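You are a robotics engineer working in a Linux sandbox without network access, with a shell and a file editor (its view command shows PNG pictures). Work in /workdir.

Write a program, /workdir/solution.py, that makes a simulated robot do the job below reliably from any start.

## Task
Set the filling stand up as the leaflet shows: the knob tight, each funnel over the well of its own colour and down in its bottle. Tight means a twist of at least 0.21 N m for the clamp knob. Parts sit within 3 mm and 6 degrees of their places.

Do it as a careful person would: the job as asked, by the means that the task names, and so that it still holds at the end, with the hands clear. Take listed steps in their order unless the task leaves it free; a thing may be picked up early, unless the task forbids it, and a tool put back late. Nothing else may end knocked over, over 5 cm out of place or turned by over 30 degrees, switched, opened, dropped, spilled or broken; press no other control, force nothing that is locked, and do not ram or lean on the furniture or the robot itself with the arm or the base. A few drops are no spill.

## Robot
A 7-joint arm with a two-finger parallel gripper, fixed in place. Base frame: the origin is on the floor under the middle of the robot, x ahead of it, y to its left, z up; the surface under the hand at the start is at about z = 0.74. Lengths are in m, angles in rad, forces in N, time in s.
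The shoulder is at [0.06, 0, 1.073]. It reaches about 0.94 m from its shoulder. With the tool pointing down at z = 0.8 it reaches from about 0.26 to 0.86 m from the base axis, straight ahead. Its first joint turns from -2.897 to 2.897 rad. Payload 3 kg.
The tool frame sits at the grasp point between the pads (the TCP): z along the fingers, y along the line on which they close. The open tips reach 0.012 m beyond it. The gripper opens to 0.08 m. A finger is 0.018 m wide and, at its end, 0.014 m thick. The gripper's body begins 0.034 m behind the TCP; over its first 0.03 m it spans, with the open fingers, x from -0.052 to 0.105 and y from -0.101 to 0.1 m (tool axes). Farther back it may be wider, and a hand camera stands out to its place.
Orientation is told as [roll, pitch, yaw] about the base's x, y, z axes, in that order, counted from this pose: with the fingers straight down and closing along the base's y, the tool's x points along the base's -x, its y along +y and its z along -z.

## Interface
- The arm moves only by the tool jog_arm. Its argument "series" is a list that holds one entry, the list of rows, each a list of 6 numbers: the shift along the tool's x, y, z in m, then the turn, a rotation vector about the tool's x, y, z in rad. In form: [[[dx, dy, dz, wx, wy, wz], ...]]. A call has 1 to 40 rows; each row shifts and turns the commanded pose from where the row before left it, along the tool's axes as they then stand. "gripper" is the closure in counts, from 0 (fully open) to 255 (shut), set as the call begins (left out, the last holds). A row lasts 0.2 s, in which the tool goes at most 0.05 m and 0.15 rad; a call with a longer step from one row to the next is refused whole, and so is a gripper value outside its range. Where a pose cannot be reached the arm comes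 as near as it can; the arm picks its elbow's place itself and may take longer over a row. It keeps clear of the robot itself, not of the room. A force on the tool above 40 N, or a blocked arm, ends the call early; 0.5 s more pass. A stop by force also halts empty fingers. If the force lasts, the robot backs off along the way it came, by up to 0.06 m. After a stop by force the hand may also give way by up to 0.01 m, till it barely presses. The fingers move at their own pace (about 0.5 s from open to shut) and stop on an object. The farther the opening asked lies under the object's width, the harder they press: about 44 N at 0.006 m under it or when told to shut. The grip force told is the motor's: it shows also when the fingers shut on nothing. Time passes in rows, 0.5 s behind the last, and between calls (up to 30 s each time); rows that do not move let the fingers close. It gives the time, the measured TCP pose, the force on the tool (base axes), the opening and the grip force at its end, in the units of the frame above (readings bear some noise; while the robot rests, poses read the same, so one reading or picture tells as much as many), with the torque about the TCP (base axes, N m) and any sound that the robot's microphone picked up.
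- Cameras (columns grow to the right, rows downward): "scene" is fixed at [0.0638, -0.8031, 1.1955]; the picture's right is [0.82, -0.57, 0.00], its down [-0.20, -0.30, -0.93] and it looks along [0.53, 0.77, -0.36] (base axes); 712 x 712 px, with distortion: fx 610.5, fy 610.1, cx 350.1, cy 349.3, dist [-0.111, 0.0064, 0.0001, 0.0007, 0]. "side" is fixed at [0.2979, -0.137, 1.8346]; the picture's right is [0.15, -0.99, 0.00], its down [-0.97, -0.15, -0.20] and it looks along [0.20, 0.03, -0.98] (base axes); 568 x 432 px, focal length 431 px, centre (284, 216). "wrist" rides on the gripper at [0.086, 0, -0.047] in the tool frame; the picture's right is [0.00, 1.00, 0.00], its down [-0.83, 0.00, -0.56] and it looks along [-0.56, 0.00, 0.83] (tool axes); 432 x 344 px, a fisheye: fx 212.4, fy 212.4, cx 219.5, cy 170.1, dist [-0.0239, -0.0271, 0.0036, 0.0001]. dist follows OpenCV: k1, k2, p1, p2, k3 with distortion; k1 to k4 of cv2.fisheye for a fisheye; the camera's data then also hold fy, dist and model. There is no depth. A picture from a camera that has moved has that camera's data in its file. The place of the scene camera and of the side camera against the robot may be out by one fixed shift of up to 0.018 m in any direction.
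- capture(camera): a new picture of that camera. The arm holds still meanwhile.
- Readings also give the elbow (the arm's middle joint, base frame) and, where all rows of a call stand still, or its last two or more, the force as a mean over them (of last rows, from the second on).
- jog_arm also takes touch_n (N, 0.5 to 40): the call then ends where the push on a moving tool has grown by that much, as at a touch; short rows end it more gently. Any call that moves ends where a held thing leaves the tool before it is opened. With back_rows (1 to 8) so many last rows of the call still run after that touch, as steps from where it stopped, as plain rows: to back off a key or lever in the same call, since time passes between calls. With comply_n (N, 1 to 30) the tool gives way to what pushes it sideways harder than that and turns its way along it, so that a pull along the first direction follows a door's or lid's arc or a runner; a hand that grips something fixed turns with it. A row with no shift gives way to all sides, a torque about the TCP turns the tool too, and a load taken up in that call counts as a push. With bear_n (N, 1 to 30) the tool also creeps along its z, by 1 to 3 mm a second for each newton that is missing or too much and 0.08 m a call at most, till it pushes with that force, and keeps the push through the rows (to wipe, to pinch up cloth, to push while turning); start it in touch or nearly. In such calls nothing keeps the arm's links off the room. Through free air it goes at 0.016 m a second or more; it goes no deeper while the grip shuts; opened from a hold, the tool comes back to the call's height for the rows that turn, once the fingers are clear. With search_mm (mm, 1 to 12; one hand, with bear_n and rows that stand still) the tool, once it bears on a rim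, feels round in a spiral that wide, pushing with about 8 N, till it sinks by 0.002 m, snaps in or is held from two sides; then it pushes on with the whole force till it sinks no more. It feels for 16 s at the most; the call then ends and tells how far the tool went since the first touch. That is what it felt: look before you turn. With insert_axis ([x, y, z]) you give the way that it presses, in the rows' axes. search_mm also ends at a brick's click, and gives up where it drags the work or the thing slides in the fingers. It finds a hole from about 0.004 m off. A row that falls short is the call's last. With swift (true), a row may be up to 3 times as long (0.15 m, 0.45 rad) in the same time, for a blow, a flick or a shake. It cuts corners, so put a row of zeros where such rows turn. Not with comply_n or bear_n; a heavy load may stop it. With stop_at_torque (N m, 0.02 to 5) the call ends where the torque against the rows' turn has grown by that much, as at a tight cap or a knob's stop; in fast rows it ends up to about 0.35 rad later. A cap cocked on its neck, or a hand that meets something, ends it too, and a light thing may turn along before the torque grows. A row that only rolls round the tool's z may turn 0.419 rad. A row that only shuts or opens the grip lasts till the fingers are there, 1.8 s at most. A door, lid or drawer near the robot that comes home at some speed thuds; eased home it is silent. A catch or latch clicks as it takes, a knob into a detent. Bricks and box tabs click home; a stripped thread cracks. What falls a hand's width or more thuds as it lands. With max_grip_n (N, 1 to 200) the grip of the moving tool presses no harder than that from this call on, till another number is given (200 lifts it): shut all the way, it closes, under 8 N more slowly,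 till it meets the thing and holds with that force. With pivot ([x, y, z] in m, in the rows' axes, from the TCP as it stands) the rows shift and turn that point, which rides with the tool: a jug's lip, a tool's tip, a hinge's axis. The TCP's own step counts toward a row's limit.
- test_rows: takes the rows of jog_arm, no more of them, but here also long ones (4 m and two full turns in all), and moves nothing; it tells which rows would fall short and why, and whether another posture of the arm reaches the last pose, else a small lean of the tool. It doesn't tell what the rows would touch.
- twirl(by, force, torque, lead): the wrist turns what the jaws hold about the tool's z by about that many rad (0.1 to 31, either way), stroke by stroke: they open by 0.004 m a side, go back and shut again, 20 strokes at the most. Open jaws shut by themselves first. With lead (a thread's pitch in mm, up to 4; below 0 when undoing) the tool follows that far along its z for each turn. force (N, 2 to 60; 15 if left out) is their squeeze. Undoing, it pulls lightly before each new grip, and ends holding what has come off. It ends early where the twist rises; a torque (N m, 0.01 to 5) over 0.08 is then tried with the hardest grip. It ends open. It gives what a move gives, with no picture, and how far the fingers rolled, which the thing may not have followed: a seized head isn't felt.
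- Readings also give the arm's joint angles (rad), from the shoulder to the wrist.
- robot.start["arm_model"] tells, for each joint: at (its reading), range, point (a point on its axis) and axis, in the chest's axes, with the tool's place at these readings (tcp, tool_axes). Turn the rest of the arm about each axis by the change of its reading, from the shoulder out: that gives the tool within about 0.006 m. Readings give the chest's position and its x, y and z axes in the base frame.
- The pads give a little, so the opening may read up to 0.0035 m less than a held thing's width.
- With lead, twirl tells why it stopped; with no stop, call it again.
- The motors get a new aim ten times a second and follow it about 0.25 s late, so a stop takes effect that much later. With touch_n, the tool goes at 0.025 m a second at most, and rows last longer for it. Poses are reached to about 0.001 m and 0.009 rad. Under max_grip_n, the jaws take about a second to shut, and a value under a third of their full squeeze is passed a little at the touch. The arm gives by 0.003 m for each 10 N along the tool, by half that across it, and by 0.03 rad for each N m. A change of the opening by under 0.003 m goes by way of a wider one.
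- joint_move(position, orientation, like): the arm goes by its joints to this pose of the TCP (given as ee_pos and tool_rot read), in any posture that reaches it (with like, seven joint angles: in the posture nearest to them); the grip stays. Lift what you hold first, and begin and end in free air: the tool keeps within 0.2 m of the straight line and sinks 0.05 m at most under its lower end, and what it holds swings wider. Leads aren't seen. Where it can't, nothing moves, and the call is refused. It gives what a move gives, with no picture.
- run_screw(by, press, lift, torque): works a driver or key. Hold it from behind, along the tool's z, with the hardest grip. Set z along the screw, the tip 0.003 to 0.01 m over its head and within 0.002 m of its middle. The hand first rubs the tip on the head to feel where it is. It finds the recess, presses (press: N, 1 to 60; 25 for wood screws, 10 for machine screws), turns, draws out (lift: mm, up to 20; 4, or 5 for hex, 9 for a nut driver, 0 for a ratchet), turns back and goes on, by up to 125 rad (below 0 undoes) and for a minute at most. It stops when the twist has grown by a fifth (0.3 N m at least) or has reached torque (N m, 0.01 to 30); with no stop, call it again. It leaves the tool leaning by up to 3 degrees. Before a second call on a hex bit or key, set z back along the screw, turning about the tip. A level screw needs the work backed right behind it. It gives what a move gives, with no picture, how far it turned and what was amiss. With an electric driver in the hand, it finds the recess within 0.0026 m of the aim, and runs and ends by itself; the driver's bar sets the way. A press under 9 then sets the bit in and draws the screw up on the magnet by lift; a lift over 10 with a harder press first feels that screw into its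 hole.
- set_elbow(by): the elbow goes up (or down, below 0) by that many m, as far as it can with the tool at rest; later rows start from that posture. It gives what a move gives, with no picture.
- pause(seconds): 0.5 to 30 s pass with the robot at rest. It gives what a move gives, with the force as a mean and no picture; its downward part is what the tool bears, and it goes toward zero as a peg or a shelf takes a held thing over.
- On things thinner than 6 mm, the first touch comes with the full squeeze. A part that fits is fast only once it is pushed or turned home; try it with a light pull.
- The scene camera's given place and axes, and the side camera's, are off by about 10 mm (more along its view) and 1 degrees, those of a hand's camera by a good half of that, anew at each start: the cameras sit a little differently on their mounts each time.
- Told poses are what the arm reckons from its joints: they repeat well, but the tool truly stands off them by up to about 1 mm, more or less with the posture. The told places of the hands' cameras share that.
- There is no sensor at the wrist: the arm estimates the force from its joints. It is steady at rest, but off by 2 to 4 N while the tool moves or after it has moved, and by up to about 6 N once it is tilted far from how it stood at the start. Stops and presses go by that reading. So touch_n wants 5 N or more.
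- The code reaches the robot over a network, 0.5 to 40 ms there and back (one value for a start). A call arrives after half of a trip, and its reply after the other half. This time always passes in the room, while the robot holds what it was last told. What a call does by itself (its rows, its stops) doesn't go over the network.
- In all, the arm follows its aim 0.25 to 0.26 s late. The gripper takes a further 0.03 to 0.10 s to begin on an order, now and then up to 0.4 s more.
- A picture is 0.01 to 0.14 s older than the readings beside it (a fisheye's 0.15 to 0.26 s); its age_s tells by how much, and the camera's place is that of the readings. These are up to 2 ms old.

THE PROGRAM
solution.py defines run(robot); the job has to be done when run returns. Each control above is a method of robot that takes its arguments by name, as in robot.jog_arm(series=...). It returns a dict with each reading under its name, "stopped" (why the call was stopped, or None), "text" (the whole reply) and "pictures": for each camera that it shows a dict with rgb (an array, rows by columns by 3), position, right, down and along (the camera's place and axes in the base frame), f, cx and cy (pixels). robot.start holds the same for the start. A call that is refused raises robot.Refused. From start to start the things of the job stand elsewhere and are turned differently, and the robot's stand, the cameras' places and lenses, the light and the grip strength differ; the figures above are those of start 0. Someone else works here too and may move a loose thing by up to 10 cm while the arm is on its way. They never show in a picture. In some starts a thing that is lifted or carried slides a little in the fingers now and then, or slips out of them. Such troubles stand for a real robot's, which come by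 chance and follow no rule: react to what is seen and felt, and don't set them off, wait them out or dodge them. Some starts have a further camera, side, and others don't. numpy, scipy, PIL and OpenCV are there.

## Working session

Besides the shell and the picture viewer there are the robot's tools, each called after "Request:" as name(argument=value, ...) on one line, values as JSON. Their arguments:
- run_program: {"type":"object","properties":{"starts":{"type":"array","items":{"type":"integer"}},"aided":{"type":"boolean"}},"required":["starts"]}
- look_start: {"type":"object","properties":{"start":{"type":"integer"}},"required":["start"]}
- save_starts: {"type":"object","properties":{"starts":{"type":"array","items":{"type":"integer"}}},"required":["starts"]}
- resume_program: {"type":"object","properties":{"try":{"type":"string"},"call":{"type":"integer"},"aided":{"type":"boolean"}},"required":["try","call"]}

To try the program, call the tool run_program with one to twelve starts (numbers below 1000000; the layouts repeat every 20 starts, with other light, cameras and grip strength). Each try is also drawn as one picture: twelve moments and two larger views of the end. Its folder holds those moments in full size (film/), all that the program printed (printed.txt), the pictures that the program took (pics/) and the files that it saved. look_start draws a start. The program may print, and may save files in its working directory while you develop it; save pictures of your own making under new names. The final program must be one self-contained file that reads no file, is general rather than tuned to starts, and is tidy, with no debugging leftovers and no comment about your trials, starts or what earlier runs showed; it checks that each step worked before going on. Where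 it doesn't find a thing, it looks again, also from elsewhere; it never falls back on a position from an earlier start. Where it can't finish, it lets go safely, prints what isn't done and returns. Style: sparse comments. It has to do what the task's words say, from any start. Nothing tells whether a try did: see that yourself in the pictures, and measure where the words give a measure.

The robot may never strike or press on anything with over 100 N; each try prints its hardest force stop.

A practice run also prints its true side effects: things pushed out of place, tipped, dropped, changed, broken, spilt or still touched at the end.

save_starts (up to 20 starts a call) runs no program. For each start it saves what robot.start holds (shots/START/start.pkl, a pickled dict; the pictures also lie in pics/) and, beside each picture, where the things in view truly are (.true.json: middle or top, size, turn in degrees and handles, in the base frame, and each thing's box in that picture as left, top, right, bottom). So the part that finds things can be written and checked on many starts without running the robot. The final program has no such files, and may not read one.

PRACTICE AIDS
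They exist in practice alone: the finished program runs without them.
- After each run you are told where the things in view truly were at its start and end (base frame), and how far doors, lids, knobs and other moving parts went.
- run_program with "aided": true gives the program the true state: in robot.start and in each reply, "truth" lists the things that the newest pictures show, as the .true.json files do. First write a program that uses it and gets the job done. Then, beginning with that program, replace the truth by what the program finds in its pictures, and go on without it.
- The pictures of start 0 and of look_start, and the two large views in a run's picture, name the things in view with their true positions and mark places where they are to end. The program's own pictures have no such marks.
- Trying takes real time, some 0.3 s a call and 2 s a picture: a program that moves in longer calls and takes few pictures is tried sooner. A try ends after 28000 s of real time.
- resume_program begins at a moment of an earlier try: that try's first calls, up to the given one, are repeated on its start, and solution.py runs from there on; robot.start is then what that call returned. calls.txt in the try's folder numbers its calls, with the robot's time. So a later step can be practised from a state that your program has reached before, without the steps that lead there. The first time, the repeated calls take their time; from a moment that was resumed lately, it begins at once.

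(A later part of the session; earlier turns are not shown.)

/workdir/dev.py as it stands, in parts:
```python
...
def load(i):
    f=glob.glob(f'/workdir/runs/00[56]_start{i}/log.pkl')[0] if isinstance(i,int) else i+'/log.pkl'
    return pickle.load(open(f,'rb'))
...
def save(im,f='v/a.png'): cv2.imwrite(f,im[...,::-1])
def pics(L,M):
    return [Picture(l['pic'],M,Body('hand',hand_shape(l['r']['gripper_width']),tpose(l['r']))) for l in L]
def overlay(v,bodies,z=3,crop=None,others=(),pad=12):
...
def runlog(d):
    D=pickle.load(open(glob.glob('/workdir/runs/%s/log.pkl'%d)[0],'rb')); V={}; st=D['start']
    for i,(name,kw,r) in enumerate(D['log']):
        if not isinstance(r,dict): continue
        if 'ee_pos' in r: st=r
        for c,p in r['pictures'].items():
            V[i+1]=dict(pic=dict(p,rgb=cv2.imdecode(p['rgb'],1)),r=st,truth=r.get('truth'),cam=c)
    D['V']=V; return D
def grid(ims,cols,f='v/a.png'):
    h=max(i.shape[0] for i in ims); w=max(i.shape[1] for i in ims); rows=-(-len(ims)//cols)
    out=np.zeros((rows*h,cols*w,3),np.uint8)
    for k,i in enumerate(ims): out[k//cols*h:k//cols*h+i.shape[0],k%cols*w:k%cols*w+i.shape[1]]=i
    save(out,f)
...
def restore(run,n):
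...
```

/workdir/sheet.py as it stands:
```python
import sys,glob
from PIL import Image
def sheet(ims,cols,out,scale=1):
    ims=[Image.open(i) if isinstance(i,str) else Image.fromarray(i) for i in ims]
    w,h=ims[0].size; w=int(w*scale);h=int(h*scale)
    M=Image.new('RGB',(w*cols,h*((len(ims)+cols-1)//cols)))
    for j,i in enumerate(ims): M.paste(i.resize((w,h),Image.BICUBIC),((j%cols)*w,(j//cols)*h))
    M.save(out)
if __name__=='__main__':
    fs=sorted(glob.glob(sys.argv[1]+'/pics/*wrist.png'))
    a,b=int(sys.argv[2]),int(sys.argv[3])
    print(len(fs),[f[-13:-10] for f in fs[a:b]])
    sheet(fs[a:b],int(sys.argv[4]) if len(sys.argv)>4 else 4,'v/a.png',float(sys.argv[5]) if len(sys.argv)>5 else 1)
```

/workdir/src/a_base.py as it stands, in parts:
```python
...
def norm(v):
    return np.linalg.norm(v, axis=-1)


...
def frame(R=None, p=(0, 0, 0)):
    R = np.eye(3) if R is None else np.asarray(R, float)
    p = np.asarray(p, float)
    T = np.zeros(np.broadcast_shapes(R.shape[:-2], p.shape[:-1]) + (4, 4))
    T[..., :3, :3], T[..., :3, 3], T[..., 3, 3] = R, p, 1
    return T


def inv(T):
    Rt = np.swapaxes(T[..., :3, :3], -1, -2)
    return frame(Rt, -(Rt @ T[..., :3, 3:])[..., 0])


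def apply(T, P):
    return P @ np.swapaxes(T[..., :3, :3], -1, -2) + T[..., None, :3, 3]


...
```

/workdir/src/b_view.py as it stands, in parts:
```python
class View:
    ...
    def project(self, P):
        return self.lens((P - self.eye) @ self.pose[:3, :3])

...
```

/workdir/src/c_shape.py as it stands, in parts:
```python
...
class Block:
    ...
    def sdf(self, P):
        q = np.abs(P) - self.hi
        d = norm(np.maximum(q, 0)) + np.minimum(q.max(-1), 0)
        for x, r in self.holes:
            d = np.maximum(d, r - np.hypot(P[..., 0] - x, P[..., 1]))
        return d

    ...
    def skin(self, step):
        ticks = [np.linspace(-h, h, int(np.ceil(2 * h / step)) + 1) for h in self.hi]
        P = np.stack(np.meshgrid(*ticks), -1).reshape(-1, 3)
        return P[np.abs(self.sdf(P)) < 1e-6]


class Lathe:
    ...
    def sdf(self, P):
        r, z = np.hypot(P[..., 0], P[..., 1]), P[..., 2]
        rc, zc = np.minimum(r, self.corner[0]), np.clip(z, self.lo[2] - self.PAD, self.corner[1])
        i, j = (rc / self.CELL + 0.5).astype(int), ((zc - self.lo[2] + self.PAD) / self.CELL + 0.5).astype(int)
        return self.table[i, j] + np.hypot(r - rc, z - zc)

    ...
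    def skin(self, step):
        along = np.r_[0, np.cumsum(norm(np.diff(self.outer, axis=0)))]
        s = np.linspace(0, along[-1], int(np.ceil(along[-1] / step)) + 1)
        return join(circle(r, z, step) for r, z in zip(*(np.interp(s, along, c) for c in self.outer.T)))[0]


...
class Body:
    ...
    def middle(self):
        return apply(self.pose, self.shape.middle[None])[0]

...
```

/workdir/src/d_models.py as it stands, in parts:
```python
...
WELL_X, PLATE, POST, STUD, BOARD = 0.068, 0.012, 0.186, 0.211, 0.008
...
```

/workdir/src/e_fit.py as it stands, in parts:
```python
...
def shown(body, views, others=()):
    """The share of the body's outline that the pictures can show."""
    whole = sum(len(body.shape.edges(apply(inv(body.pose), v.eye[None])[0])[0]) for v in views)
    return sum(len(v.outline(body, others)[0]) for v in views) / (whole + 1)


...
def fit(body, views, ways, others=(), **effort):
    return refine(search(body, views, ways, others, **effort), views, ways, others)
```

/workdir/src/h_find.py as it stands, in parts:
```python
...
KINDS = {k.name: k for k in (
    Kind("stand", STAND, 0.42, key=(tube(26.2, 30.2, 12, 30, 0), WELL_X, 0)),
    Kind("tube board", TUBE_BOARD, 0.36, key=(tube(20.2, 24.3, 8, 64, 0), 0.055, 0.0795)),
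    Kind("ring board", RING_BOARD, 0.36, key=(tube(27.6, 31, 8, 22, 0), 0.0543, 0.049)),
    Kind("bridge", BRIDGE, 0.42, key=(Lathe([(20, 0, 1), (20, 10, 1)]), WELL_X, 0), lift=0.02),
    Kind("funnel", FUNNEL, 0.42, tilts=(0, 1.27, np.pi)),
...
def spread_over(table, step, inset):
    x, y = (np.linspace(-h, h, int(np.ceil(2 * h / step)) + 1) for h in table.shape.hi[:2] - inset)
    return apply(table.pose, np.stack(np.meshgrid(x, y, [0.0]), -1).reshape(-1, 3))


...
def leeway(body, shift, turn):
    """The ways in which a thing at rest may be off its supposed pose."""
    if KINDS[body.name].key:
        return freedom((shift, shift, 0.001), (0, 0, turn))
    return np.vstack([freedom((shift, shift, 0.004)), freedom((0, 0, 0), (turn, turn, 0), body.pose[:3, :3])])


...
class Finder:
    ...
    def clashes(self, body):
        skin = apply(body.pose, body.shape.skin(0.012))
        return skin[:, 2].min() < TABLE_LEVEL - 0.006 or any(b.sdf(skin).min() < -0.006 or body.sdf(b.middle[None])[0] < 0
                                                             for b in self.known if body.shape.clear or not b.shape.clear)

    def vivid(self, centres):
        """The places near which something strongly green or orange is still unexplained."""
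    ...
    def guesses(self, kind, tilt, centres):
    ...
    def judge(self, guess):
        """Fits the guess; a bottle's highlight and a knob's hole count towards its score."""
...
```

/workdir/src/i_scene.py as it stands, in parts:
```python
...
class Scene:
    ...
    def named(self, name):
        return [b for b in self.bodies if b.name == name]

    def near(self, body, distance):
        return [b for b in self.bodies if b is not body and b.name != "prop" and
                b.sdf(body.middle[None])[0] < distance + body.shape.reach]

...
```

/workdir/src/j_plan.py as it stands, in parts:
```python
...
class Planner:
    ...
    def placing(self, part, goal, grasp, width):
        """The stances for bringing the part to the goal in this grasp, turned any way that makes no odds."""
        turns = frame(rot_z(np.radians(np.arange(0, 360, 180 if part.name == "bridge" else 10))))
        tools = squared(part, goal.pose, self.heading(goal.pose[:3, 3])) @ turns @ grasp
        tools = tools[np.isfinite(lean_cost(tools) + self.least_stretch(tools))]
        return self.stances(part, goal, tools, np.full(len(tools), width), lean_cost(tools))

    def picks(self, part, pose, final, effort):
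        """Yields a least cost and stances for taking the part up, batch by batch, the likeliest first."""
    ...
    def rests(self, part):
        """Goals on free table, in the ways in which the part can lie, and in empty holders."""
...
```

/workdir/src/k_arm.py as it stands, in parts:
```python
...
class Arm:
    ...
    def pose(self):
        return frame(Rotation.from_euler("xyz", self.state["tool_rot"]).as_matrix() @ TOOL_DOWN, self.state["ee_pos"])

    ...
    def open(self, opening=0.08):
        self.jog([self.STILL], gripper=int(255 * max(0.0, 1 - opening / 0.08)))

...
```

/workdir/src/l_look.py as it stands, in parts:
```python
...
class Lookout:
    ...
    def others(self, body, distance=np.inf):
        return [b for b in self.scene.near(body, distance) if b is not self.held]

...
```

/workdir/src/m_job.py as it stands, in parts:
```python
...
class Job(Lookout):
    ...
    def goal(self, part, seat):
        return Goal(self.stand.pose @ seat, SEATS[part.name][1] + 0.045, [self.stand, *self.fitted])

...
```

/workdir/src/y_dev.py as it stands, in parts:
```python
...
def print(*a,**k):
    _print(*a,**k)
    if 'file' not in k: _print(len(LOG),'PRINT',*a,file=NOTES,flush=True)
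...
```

```bash
cd /workdir && export OMP_NUM_THREADS=1 OPENBLAS_NUM_THREADS=1; cat > t43.py <<'E'
import glob,pickle,sys,re
for f in sorted(glob.glob('runs/01[4-9]*/log.pkl')+glob.glob('runs/0[2-9]*/log.pkl')):
    if len(sys.argv)>1 and sys.argv[1] not in f: continue
    D=pickle.load(open(f,'rb')); L=D['log']; s=''
    for i,(n,kw,r) in enumerate(L):
        if not isinstance(r,dict): continue
        if r.get('heard') and r['heard'] not in('click',): s+=' HEARD %s@%d'%(r['heard'],i+1)
        if kw.get('gripper')==255 and kw.get('max_grip_n')!=6 and (0.02<r['gripper_width']<0.028 or 0.04<r['gripper_width']<0.049):
            s+=' | %.1f %s>%.0fN'%(r['gripper_width']*1000,kw.get('max_grip_n'),r['finger_force'])
    print(f[5:-8],s[:200])
E
python3 t43.py; for r in runs/01[6-9]* runs/02*; do awk -v r=$r '/ plan /{p=$0} /held bottle/{if(p!=""){split(p,a," "); if (a[5]+0>10 || a[4]=="None") print r, p, "=>", $0}; p=""}' $r/notes.txt; done | cut -c6-190
```

```text
014_start5  | 24.1 30>23N | 24.1 30>23N | 24.1 30>24N | 23.5 30>28N | 24.5 30>24N | 24.5 30>24N | 24.5 30>24N | 23.5 30>24N | 24.5 30>25N | 24.5 30>25N | 24.5 30>24N | 23.5 30>24N | 24.5 30>24N
014_start6  | 24.1 30>23N | 24.3 30>24N
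015_start0  | 24.4 30>25N | 24.6 30>26N
015_start5  | 24.1 30>23N | 23.5 30>25N
015_start6  | 24.1 30>23N | 24.0 30>27N
015_start9  | 24.1 30>28N | 24.5 30>28N
016_start0  | 24.2 30>26N | 24.4 30>25N
016_start5  | 23.5 30>23N | 24.5 30>24N | 23.5 30>25N
016_start6  | 24.3 30>24N | 24.5 30>24N
016_start9  | 23.4 30>28N | 24.5 30>28N
018_start20  | 23.5 30>34N | 24.4 30>33N
018_start21  | 45.5 30>22N | 24.7 30>23N | 24.5 30>23N
018_start27  | 44.6 30>28N | 24.3 30>28N | 24.3 30>29N
018_start29  | 23.5 30>23N | 45.4 30>23N | 24.6 30>25N | 24.6 30>24N
019_start22  | 24.1 30>22N | 23.8 30>22N HEARD thud@421 HEARD thud@518
019_start23  | 24.1 30>25N | 23.1 30>26N
019_start24  HEARD crack@76 | 22.1 30>31N | 24.1 30>31N
019_start28  | 43.2 30>25N | 43.2 30>25N | 43.5 30>26N | 43.2 30>26N | 43.2 30>26N | 43.2 30>26N | 42.9 30>25N | 43.2 30>26N | 43.2 30>26N | 42.6 30>26N | 42.6 30>26N | 43.2 30>25N
019_start31  | 23.1 30>27N | 23.9 30>27N HEARD thud@188
019_start32  | 45.1 30>28N | 24.4 30>28N | 24.4 30>28N
022_start30  | 24.8 18>15N | 25.1 18>15N
022_start33  | 45.8 18>16N | 24.8 18>16N | 25.2 18>16N
022_start34  | 24.2 18>16N | 24.2 18>17N
022_start35  | 24.5 18>16N | 24.0 18>16N
022_start36  | 45.6 18>18N | 24.8 18>18N | 24.8 18>16N
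022_start37  | 46.6 18>16N | 24.8 18>17N | 24.1 18>17N
022_start44  | 24.4 18>17N | 24.4 18>15N
022_start48  | 44.2 18>16N | 25.0 18>17N | 24.2 18>15N
023_start38  | 24.2 18>15N | 25.1 18>15N
023_start39  | 24.6 18>16N | 24.4 18>15N
023_start40  | 25.0 18>18N | 25.0 18>15N
023_start41  | 46.1 18>15N | 24.9 18>16N | 24.9 18>16N
023_start42  | 24.1 18>17N | 24.5 18>17N | 24.6 18>18N
023_start43  | 24.8 18>16N | 24.1 18>15N
023_start45  | 24.2 18>18N | 24.6 18>18N
023_start46  | 24.8 18>15N | 25.2 18>14N
023_start47  | 44.6 18>15N | 25.0 18>15N | 25.2 18>15N
023_start49  | 24.3 18>15N | 25.0 18>16N | 25.0 18>16N
023_start51  | 23.8 18>16N | 25.0 18>16N
023_start52  | 45.7 18>18N | 24.8 18>17N | 25.0 18>18N
016_start5 69 plan 0.1899 0.063 11.77 [-0.44, -0.46, 143.74] => 83 held bottle 0.00 err[-0.1, 0.5, 1.5] t0.5/1; 0.4023 bottle 0.49 err[-1.0, 0.4, 0.8] t0.3/1; [1.01, 0.59, 0.59] (1.1mm 
016_start9 69 plan 2.203 0.063 16.95 [0.0, 0.0, 138.0] => 82 held bottle 0.00 err[0.7, -2.5, 0.7] t81.8/82; 0.2452 bottle 0.36 err[1.5, -0.4, 0.6] t81.4/82; [2.11, 0.7, -0.83] (2.2mm 0.
018_start21 68 plan 1.534 None 18.88 [-2.09, -0.2, 60.46] => 81 held bottle 0.4156 0.4878 0.07224 [0.55, -0.31, 1.11] (0.6mm 0.5deg)
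018_start21 104 plan 0.9664 0.063 44.45 [0.0, 0.0, 145.0] => 118 held bottle 0.414 0.4174 0.003423 [0.65, -0.23, 0.6] (0.9mm 0.0deg)
018_start27 68 plan 1.72 None 17.98 [-1.7, 0.31, 60.99] => 82 held bottle 0.4663 0.5323 0.06599 [-0.33, 0.02, 1.57] (1.0mm 1.5deg)
018_start27 101 plan 0.9671 0.063 44.5 [0.0, 0.0, 145.0] => 115 held bottle 0.5902 0.6033 0.01309 [-0.24, -0.18, 0.73] (1.7mm 0.7deg)
018_start29 68 plan 2.107 0.063 28.74 [-0.15, 0.08, 143.31] => 83 held bottle 0.2067 0.3137 0.107 [-7.31, -1.1, -0.12] (7.5mm 0.4deg)
018_start29 146 plan 1.183 None 20 [-0.0, 0.0, 67.0] => 160 held bottle 0.1654 0.2987 0.1333 [-0.7, -0.76, -0.92] (2.9mm 1.4deg)
018_start29 186 plan 0.9683 0.063 44.57 [0.0, 0.0, 145.0] => 200 held bottle 0.2787 0.4841 0.2054 [-0.65, -1.27, 1.51] (1.8mm 0.3deg)
019_start22 88 plan 0.5607 0.063 30 [0.0, 0.0, 145.0] => 101 held bottle 0.3892 0.4785 0.08924 [1.36, -0.59, -1.08] (1.4mm 0.4deg)
019_start22 144 plan 0.1891 0.063 11.77 [0.12, -0.62, 143.74] => 157 held bottle 0.4067 0.4746 0.06787 [1.45, -0.57, 0.12] (0.9mm 0.7deg)
019_start23 122 plan 0.1994 0.063 12.69 [0.16, 0.28, 146.29] => 135 held bottle 0.3763 0.3987 0.02242 [0.53, -0.43, 0.15] (1.2mm 0.5deg)
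019_start31 67 plan 1.741 0.063 39.61 [-4.64, 2.28, 154.41] => 81 held bottle 0.1391 0.3188 0.1797 [1.7, -1.06, 0.97] (2.4mm 0.6deg)
019_start32 67 plan 1.022 None 0.3454 [0.0, 0.0, 67.0] => 80 held bottle 0.2788 0.2949 0.01615 [-0.07, 0.06, -0.24] (1.7mm 1.1deg)
019_start32 99 plan 0.9696 0.063 44.65 [0.0, 0.0, 145.0] => 113 held bottle 0.3333 0.3893 0.05594 [1.4, 0.13, 1.57] (2.3mm 0.7deg)
022_start33 68 plan 1.664 None 19.79 [1.09, 0.09, 50.26] => 83 held bottle 0.1437 0.4633 0.3196 [1.12, 0.81, -0.6] (2.2mm 1.4deg)
022_start33 111 plan 0.9661 0.063 44.44 [0.0, -0.0, 145.0] => 127 held bottle 0.2591 0.4016 0.1425 [0.65, 0.97, 0.56] (1.4mm 0.5deg)
022_start34 66 plan 0.2713 0.063 15 [0.0, 0.0, 145.0] => 81 held bottle 0.4104 0.4421 0.03171 [1.63, -0.31, -0.86] (0.9mm 0.8deg)
022_start35 68 plan 1.27 0.063 13.63 [0.03, -0.0, 145.14] => 84 held bottle 0.2563 0.3646 0.1083 [0.28, 0.42, -0.64] (0.7mm 0.1deg)
022_start36 68 plan 2.231 None 29.75 [-0.0, -0.0, 23.0] => 84 held bottle 0.3286 0.3681 0.03945 [-0.62, 0.3, -0.89] (1.4mm 0.4deg)
022_start36 108 plan 0.9696 0.063 44.65 [-0.0, 0.0, 145.0] => 124 held bottle 0.2702 0.4211 0.1509 [2.29, 0.36, 0.44] (2.3mm 0.1deg)
022_start37 67 plan 1.231 None 14.82 [-0.0, -0.0, 67.0] => 84 held bottle 0.3014 0.3236 0.02224 [-0.55, 0.12, -1.99] (3.5mm 1.2deg)
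022_start37 104 plan 0.9637 0.063 44.28 [0.0, 0.0, 145.0] => 120 held bottle 0.177 0.3552 0.1782 [2.6, 0.3, -1.04] (2.6mm 0.2deg)
022_start37 179 plan 2.284 0.063 24.71 [-6.65, -2.97, 139.37] => 195 held bottle 0.1644 0.2963 0.1319 [0.35, 0.51, -3.66] (4.6mm 0.7deg)
022_start48 69 plan 2.77 None 28.52 [-3.51, 0.88, 22.63] => 87 held bottle 0.1684 0.2835 0.1151 [-2.18, -0.85, -1.02] (3.8mm 2.1deg)
022_start48 138 plan 0.9827 0.063 45.46 [0.0, 0.0, 145.0] => 155 held bottle 0.02542 0.4738 0.4484 [-17.05, -0.13, 15.5] (45.8mm 17.1deg)
023_start41 68 plan 1.534 None 18.83 [-2.09, -0.2, 60.46] => 83 held bottle 0.3184 0.4482 0.1297 [1.31, -0.27, 0.3] (1.4mm 1.1deg)
023_start41 105 plan 0.9726 0.063 44.84 [0.0, 0.0, 145.0] => 121 held bottle 0.3545 0.3748 0.0203 [2.16, -0.15, -0.62] (1.6mm 0.6deg)
023_start42 67 plan 0.1891 0.063 11.77 [0.12, -0.62, 143.74] => 83 held bottle 0.359 0.427 0.06795 [2.99, 0.25, -0.6] (1.1mm 1.5deg)
023_start42 119 plan 0.5809 0.063 25.88 [0.02, 0.03, 150.46] => 134 held bottle 0.287 0.3628 0.0758 [3.36, 0.26, -1.89] (3.6mm 0.3deg)
023_start45 69 plan 0.1905 0.063 11.77 [-0.44, -0.46, 143.74] => 85 held bottle 0.4072 0.5952 0.188 [3.26, 1.02, -0.3] (1.9mm 1.2deg)
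023_start47 69 plan 1.615 None 16.36 [-1.7, 0.31, 60.99] => 85 held bottle 0.1602 0.2767 0.1165 [0.4, 0.74, -0.3] (3.6mm 2.7deg)
023_start47 108 plan 0.9742 0.063 44.93 [0.0, 0.0, 145.0] => 124 held bottle 0.3574 0.4143 0.05688 [2.64, 0.59, -0.18] (2.1mm 0.7deg)
023_start49 68 plan 2.258 0.063 16.71 [0.0, 0.0, 138.0] => 83 held bottle 0.03338 0.06464 0.03126 [-1.29, -0.35, 2.0] (3.8mm 1.1deg)
023_start49 110 plan 0.9666 0.063 44.46 [0.0, -0.0, 145.0] => 126 held bottle 0.4448 0.4775 0.0327 [1.84, 0.19, 0.22] (1.5mm 0.5deg)
023_start51 67 plan 1.908 0.063 40.63 [-4.65, 2.28, 154.41] => 83 held bottle 0.2518 0.2584 0.006568 [1.42, -0.24, 0.98] (1.7mm 0.0deg)
023_start52 66 plan 1.022 None 0.2384 [0.0, 0.0, 67.0] => 81 held bottle 0.2931 0.3446 0.05151 [-0.08, 0.38, 0.83] (0.6mm 1.0deg)
023_start52 103 plan 0.9555 0.063 43.77 [0.0, 0.0, 145.0] => 119 held bottle 0.3017 0.4006 0.09888 [3.43, 0.55, 0.24] (3.9mm 0.4deg)awk: fatal: cannot open file `runs/017_start9/notes.txt' for reading: No such file or directory
awk: fatal: cannot open file `runs/020_start24/notes.txt' for reading: No such file or directory
awk: fatal: cannot open file `runs/021_start24/notes.txt' for reading: No such file or directory
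```

```bash
cd /workdir && export OMP_NUM_THREADS=1 OPENBLAS_NUM_THREADS=1; cat > t47.py <<'E'
from dev import *
job=restore('023_start52',419); P=job.planner
part=[f for f in job.scene.named('funnel') if f.pose[2,2]<0][0]
print(part.pose, [(b.name,b.middle) for b in job.scene.near(part,0.1)])
seat=frame(None,(WELL_X,0,0.143)); goals=[job.goal(part,seat)]
for least,st in P.picks(part,part.pose,False,7):
    print(least,len(st),[(round(s.cost,2),round(np.degrees(np.arccos(-s.tool[2,2]))),np.round(s.grasp[:3,3]*1000).tolist()) for s in st[:6]])
    for s in st[:1]+st[4::len(st)//3+1]:
        print('   ',round(s.cost,2),round(np.degrees(np.arccos(-s.tool[2,2]))),np.round(s.grasp[:3,3]*1000),[round(min([x.cost for x in P.placing(part,r,s.grasp,s.width)]+[np.inf]),1) for r in P.rests(part)])
E
time python3 t47.py
```

```text
[[-1.      0.     -0.0026  0.5789]
 [ 0.      1.      0.0011 -0.2328]
 [ 0.0026  0.0011 -1.      0.8272]
 [ 0.      0.      0.      1.    ]] [('stand', array([ 0.5906, -0.0654,  0.8455])), ('tube board', array([ 0.6451, -0.3036,  0.7704])), ('bridge', array([ 0.5907, -0.0647,  0.9319])), ('cup', array([ 0.4562, -0.3258,  0.7563])), ('bottle', array([ 0.5853, -0.1315,  0.829 ]))]
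0.27632006576652984 7 [(np.float64(0.4), 36, [0.0, -1.0, 57.0]), (np.float64(0.41), 37, [-1.0, 1.0, 62.0]), (np.float64(0.52), 38, [0.0, -1.0, 63.0]), (np.float64(0.71), 34, [-0.0, -2.0, 54.0]), (np.float64(0.8), 35, [1.0, -0.0, 57.0]), (np.float64(0.85), 34, [-1.0, -0.0, 56.0])]
    0.4 36 [ 0. -1. 57.] [inf, inf, inf, inf, inf, inf, inf, inf, inf, inf, inf, inf, inf, inf, inf, inf, inf, inf]
    0.8 35 [ 1. -0. 57.] [inf, inf, inf, inf, inf, inf, inf, inf, inf, inf, inf, inf, inf, inf, inf, inf, inf, inf]
0.43252859314539527 32 [(np.float64(0.43), 38, [0.0, -1.0, 61.0]), (np.float64(0.45), 32, [2.0, -3.0, 60.0]), (np.float64(0.45), 35, [2.0, -2.0, 61.0]), (np.float64(0.45), 31, [-0.0, -3.0, 55.0]), (np.float64(0.46), 33, [1.0, -3.0, 60.0]), (np.float64(0.46), 41, [-0.0, -0.0, 62.0])]
    0.43 38 [ 0. -1. 61.] [inf, inf, inf, inf, inf, inf, inf, inf, inf, inf, inf, inf, inf, inf, inf, inf, inf, inf]
    0.46 33 [ 1. -3. 60.] [inf, inf, inf, inf, inf, inf, inf, inf, inf, inf, inf, inf, inf, inf, inf, inf, inf, inf]
    0.54 35 [-0. -3. 62.] [inf, inf, inf, inf, inf, inf, inf, inf, inf, inf, inf, inf, inf, inf, inf, inf, inf, inf]
    0.77 34 [-2. -2. 59.] [inf, inf, inf, inf, inf, inf, inf, inf, inf, inf, inf, inf, inf, inf, inf, inf, inf, inf]
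0.512266958976055 46 [(np.float64(0.51), 45, [0.0, 0.0, 56.0]), (np.float64(0.51), 45, [0.0, 0.0, 56.0]), (np.float64(0.51), 45, [0.0, 0.0, 56.0]), (np.float64(0.51), 45, [0.0, 0.0, 56.0]), (np.float64(0.52), 45, [0.0, 0.0, 56.0]), (np.float64(0.52), 45, [0.0, 0.0, 56.0])]
    0.51 45 [ 0.  0. 56.] [inf, inf, inf, inf, inf, inf, inf, inf, inf, inf, inf, inf, inf, inf, inf, inf, inf, inf]
    0.52 45 [ 0.  0. 56.] [inf, inf, inf, inf, inf, inf, inf, inf, inf, inf, inf, inf, inf, inf, inf, inf, inf, inf]
    0.6 36 [-1. -6. 60.] [inf, inf, inf, inf, inf, inf, inf, inf, inf, inf, inf, inf, inf, inf, inf, inf, inf, inf]
    0.81 53 [-2.  3. 63.] [inf, inf, inf, inf, inf, inf, inf, inf, inf, inf, inf, inf, inf, inf, inf, inf, inf, inf]
0.7867097836181216 49 [(np.float64(0.79), 60, [0.0, 0.0, 56.0]), (np.float64(0.8), 46, [0.0, 1.0, 54.0]), (np.float64(0.8), 56, [0.0, -3.0, 58.0]), (np.float64(0.82), 43, [0.0, 1.0, 52.0]), (np.float64(0.85), 55, [-0.0, -4.0, 55.0]), (np.float64(0.86), 46, [5.0, -4.0, 60.0])]
    0.79 60 [ 0.  0. 56.] [inf, inf, inf, inf, inf, inf, inf, inf, inf, inf, inf, inf, inf, inf, inf, inf, inf, inf]
    0.85 55 [-0. -4. 55.] [inf, inf, inf, inf, inf, inf, inf, inf, inf, inf, inf, inf, inf, inf, inf, inf, inf, inf]
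    1.03 34 [-0.  2. 13.] [inf, inf, inf, inf, inf, inf, inf, inf, inf, inf, inf, inf, inf, inf, inf, inf, inf, inf]
    1.19 45 [-0.  0.  8.] [inf, inf, inf, inf, inf, inf, inf, inf, inf, inf, inf, inf, inf, inf, inf, inf, inf, inf]
1.2186157089675325 49 [(np.float64(1.22), 42, [-1.0, -2.0, 9.0]), (np.float64(1.22), 51, [-5.0, 3.0, 61.0]), (np.float64(1.22), 44, [-2.0, -1.0, 10.0]), (np.float64(1.22), 52, [0.0, 0.0, 15.0]), (np.float64(1.22), 42, [-0.0, 0.0, 3.0]), (np.float64(1.23), 36, [3.0, 2.0, 6.0])]
    1.22 42 [-1. -2.  9.] [inf, inf, inf, inf, inf, inf, inf, inf, inf, inf, inf, inf, inf, inf, inf, inf, inf, inf]
    1.22 42 [-0.  0.  3.] [inf, inf, inf, inf, inf, inf, inf, inf, inf, inf, inf, inf, inf, inf, inf, inf, inf, inf]
    1.24 39 [-3. -1.  7.] [inf, inf, inf, inf, inf, inf, inf, inf, inf, inf, inf, inf, inf, inf, inf, inf, inf, inf]
    1.62 46 [-1. -1. -1.] [inf, inf, inf, inf, inf, inf, inf, inf, inf, inf, inf, inf, inf, inf, inf, inf, inf, inf]
1.9056392647039377 40 [(np.float64(1.91), 35, [-5.0, -4.0, 0.0]), (np.float64(1.91), 32, [-6.0, -5.0, 9.0]), (np.float64(1.91), 43, [5.0, 4.0, 15.0]), (np.float64(1.92), 79, [-2.0, 4.0, 17.0]), (np.float64(1.92), 81, [1.0, -0.0, 13.0]), (np.float64(1.92), 50, [-0.0, 0.0, -1.0])]
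    1.91 35 [-5. -4.  0.] [inf, inf, inf, inf, inf, inf, inf, inf, inf, inf, inf, inf, inf, inf, inf, inf, inf, inf]
    1.92 81 [ 1. -0. 13.] [np.float64(0.8), np.float64(0.5), np.float64(0.5), np.float64(0.5), np.float64(0.5), inf, np.float64(0.9), np.float64(0.6), np.float64(0.8), np.float64(0.5), np.float64(0.5), np.float64(0.5), np.float64(0.5), np.float64(1.0), np.float64(0.9), np.float64(0.6), inf, inf]
    1.98 37 [ 5. -1. -1.] [inf, inf, inf, inf, inf, inf, inf, inf, inf, inf, inf, inf, inf, inf, inf, inf, inf, inf]
    2.45 60 [0. 0. 1.] [inf, inf, inf, inf, inf, inf, inf, inf, inf, inf, inf, inf, inf, inf, inf, inf, inf, inf]
real	0m7.763s
user	0m7.658s
sys	0m0.100s
```

```bash
cd /workdir && export OMP_NUM_THREADS=1 OPENBLAS_NUM_THREADS=1; python3 replay.py 023_start39 511 & cat > t48.py <<'E'
from dev import *
D=runlog('023_start39'); V=D['V']; ks=[k for k in sorted(V) if k<90]
vs=pics([V[k] for k in ks],D['mount']); p=np.array([0.888,0.335,0.762]); ims=[]
for k,v in zip(ks,vs):
    uv=v.project(p)
    if norm(uv-v.c)<205 and 0<uv[1]<344:
        x,y=uv.astype(int); im=cv2.copyMakeBorder(v.rgb,60,60,60,60,0)[y:y+120,x:x+120]; im=cv2.resize(im,None,fx=2.5,fy=2.5,interpolation=cv2.INTER_CUBIC)
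        cv2.putText(im,'%d %.2f'%(k,norm(p-v.eye)),(5,20),0,0.7,(255,255,0),2); ims.append(im)
grid(ims,6)
E
python3 t48.py; wait
```

```text
Trying again: the bottle seems to have moved
halt Halt()
```

View /workdir/v/a.png

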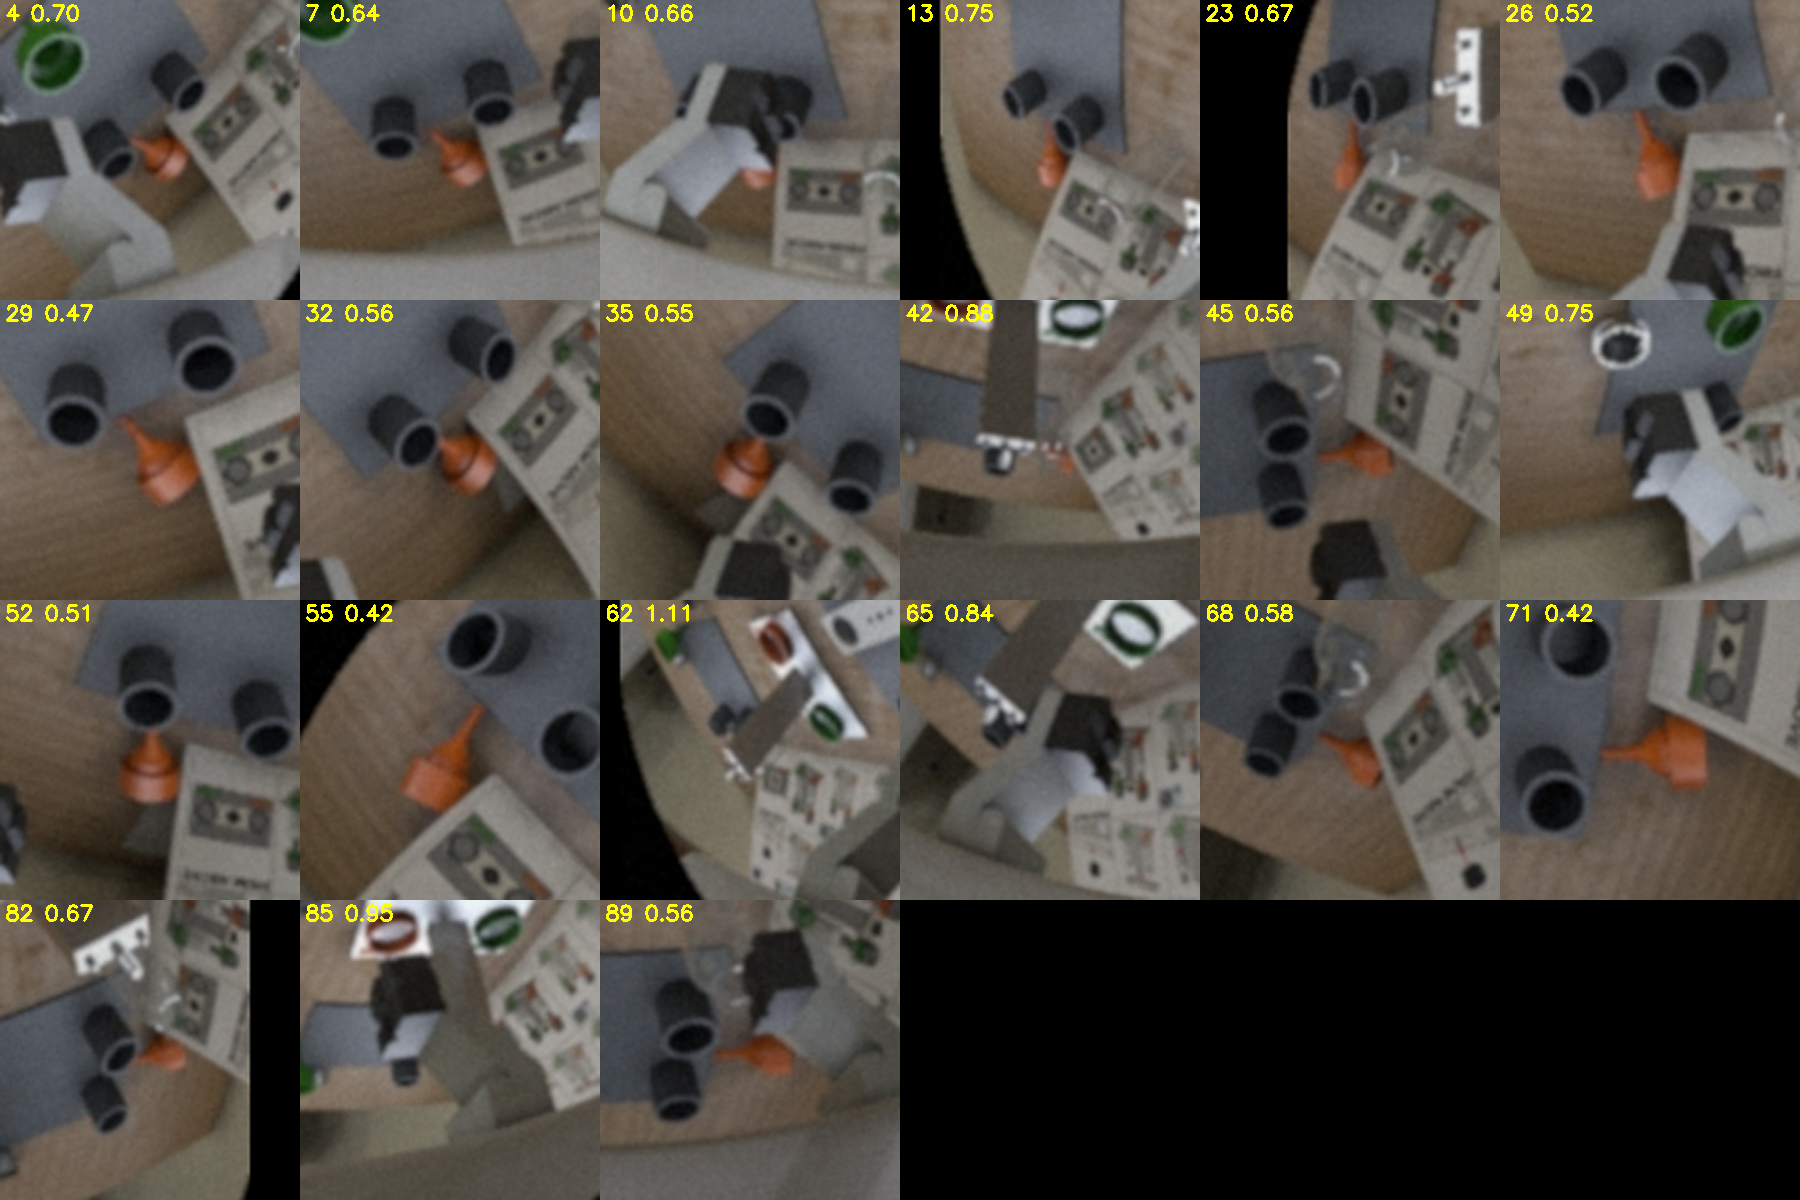

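View /workdir/runs/023_start39/film.png

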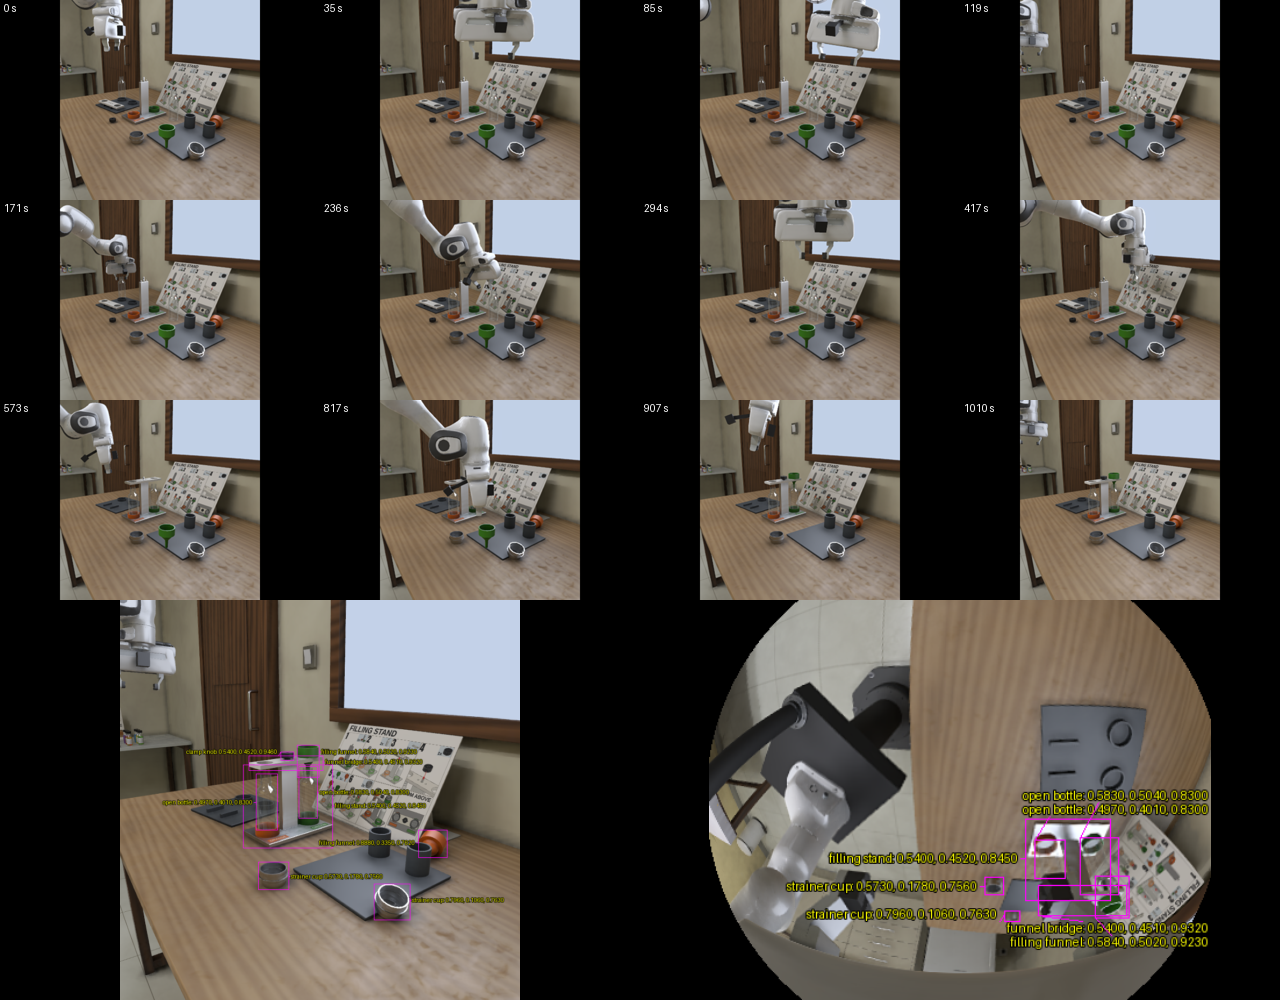

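```bash
cd /workdir && export OMP_NUM_THREADS=1 OPENBLAS_NUM_THREADS=1; cat > t49.py <<'E'
from dev import *
import dev
job=restore('023_start39',511); D=runlog('023_start39'); V=D['V']; ks=[k for k in sorted(V) if k<76]
vs=pics([V[k] for k in ks],D['mount']); p=np.array([0.888,0.335,0.762])
known=[b for b in job.others(job.scene.table) if b not in job.fitted and b.score or b.name in('leaflet',)]
print([b.name for b in known])
F=Finder(vs,known,job.scene.table)
C=spread_over(job.scene.table,0.094,0.1); print('table',job.scene.table.pose[:3,3],job.scene.table.shape.hi, apply(inv(job.scene.table.pose),p[None]),np.abs(C[:,:2]-p[:2]).max(1).min())
C=F.vivid(C); print(C)
for g in F.guesses(KINDS['funnel'],1.27,C):
    views=F.views(g.middle); b=fit(g,views,leeway(g,0.003,0.15),F.known,tries=200,rounds=4)
    j=F.judge(g); print(g.middle,g.score,b.score,j.score,j.tint,F.clashes(b),shown(b,views,F.known),shown(b,views),[(k.name,round(k.sdf(apply(b.pose,b.shape.skin(0.012))).min(),4)) for k in F.known if k.sdf(b.middle[None])[0]<0.08],np.degrees(np.arccos(b.pose[2,2])))
    if norm(b.middle-p)<0.02: best=b
views=F.views(best.middle,6)
L=job.scene.named('leaflet')[0]
ims=[]
for v in views:
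    im=overlay(v,[best,L]+job.scene.named('tube board'),4); c=((v.project(p)+.5)*4).astype(int); ims.append(cv2.copyMakeBorder(im,250,250,250,250,0)[c[1]:c[1]+500,c[0]:c[0]+500])
grid(ims,3); np.save('/tmp/f39.npy',best.pose); print(inv(L.pose)@best.pose)
E
python3 t49.py
```

```text
['leaflet', 'stand', 'tube board', 'ring board', 'cup', 'cup']
table [0.5673 0.4249 0.74  ] [0.6495 0.402  0.    ] [[0.2895 0.1647 0.022 ]] 0.035415254692938825
[[0.6073 0.0779 0.74  ]
 [0.6717 0.0128 0.74  ]
 [0.6042 0.2037 0.74  ]
 [0.6686 0.1386 0.74  ]
 [0.733  0.0735 0.74  ]
 [0.7974 0.0084 0.74  ]
 [0.6655 0.2644 0.74  ]
 [0.7299 0.1993 0.74  ]
 [0.7943 0.1342 0.74  ]
 [0.7913 0.26   0.74  ]
 [0.7882 0.3857 0.74  ]
 [0.8526 0.3207 0.74  ]
 [0.917  0.2556 0.74  ]
 [0.8495 0.4464 0.74  ]
 [0.9139 0.3813 0.74  ]
 [0.9783 0.3162 0.74  ]
 [0.9753 0.442  0.74  ]]
[0.8853 0.3359 0.7664] 0.24632651071263084 0.4065882179958874 0.4065882179958874 -0.23797828539389726 False 0.773955773955774 0.9041769041769042 [('leaflet', np.float64(0.0024)), ('tube board', np.float64(0.0024))] 72.22036310184923
[0.8812 0.3661 0.7664] 0.16548306839210108 0.24161755260922516 0.24161755260922516 -0.23182386153169635 False 0.7193932827735645 0.9079089924160346 [('leaflet', np.float64(0.0017)), ('tube board', np.float64(0.0336))] 78.86728215647268
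[0.9248 0.3486 0.7664] 0.1353923854187988 0.247445372536358 0.247445372536358 -0.19697298567977928 False 0.9670818505338078 0.9973309608540926 [('leaflet', np.float64(0.0133)), ('tube board', np.float64(0.0329))] 64.70095636523182
[0.8779 0.4093 0.7664] 0.13182183578907125 0.20441587933604616 0.0 -0.09537824007662829 False 0.3195329087048832 0.8386411889596603 [('leaflet', np.float64(-0.0014))] 82.09075903535214
[0.8296 0.3443 0.7664] 0.13048476488045063 0.17723899639181426 0.0 -0.11473597513201389 False 0.7622950819672131 0.9016393442622951 [('leaflet', np.float64(0.0084)), ('tube board', np.float64(0.0017))] 74.05218998506635
[[-0.0844 -0.9485 -0.3052  0.2582]
 [ 0.2938 -0.3164  0.902  -0.0308]
 [-0.9521 -0.0136  0.3054  0.0071]
 [ 0.      0.      0.      1.    ]]
```

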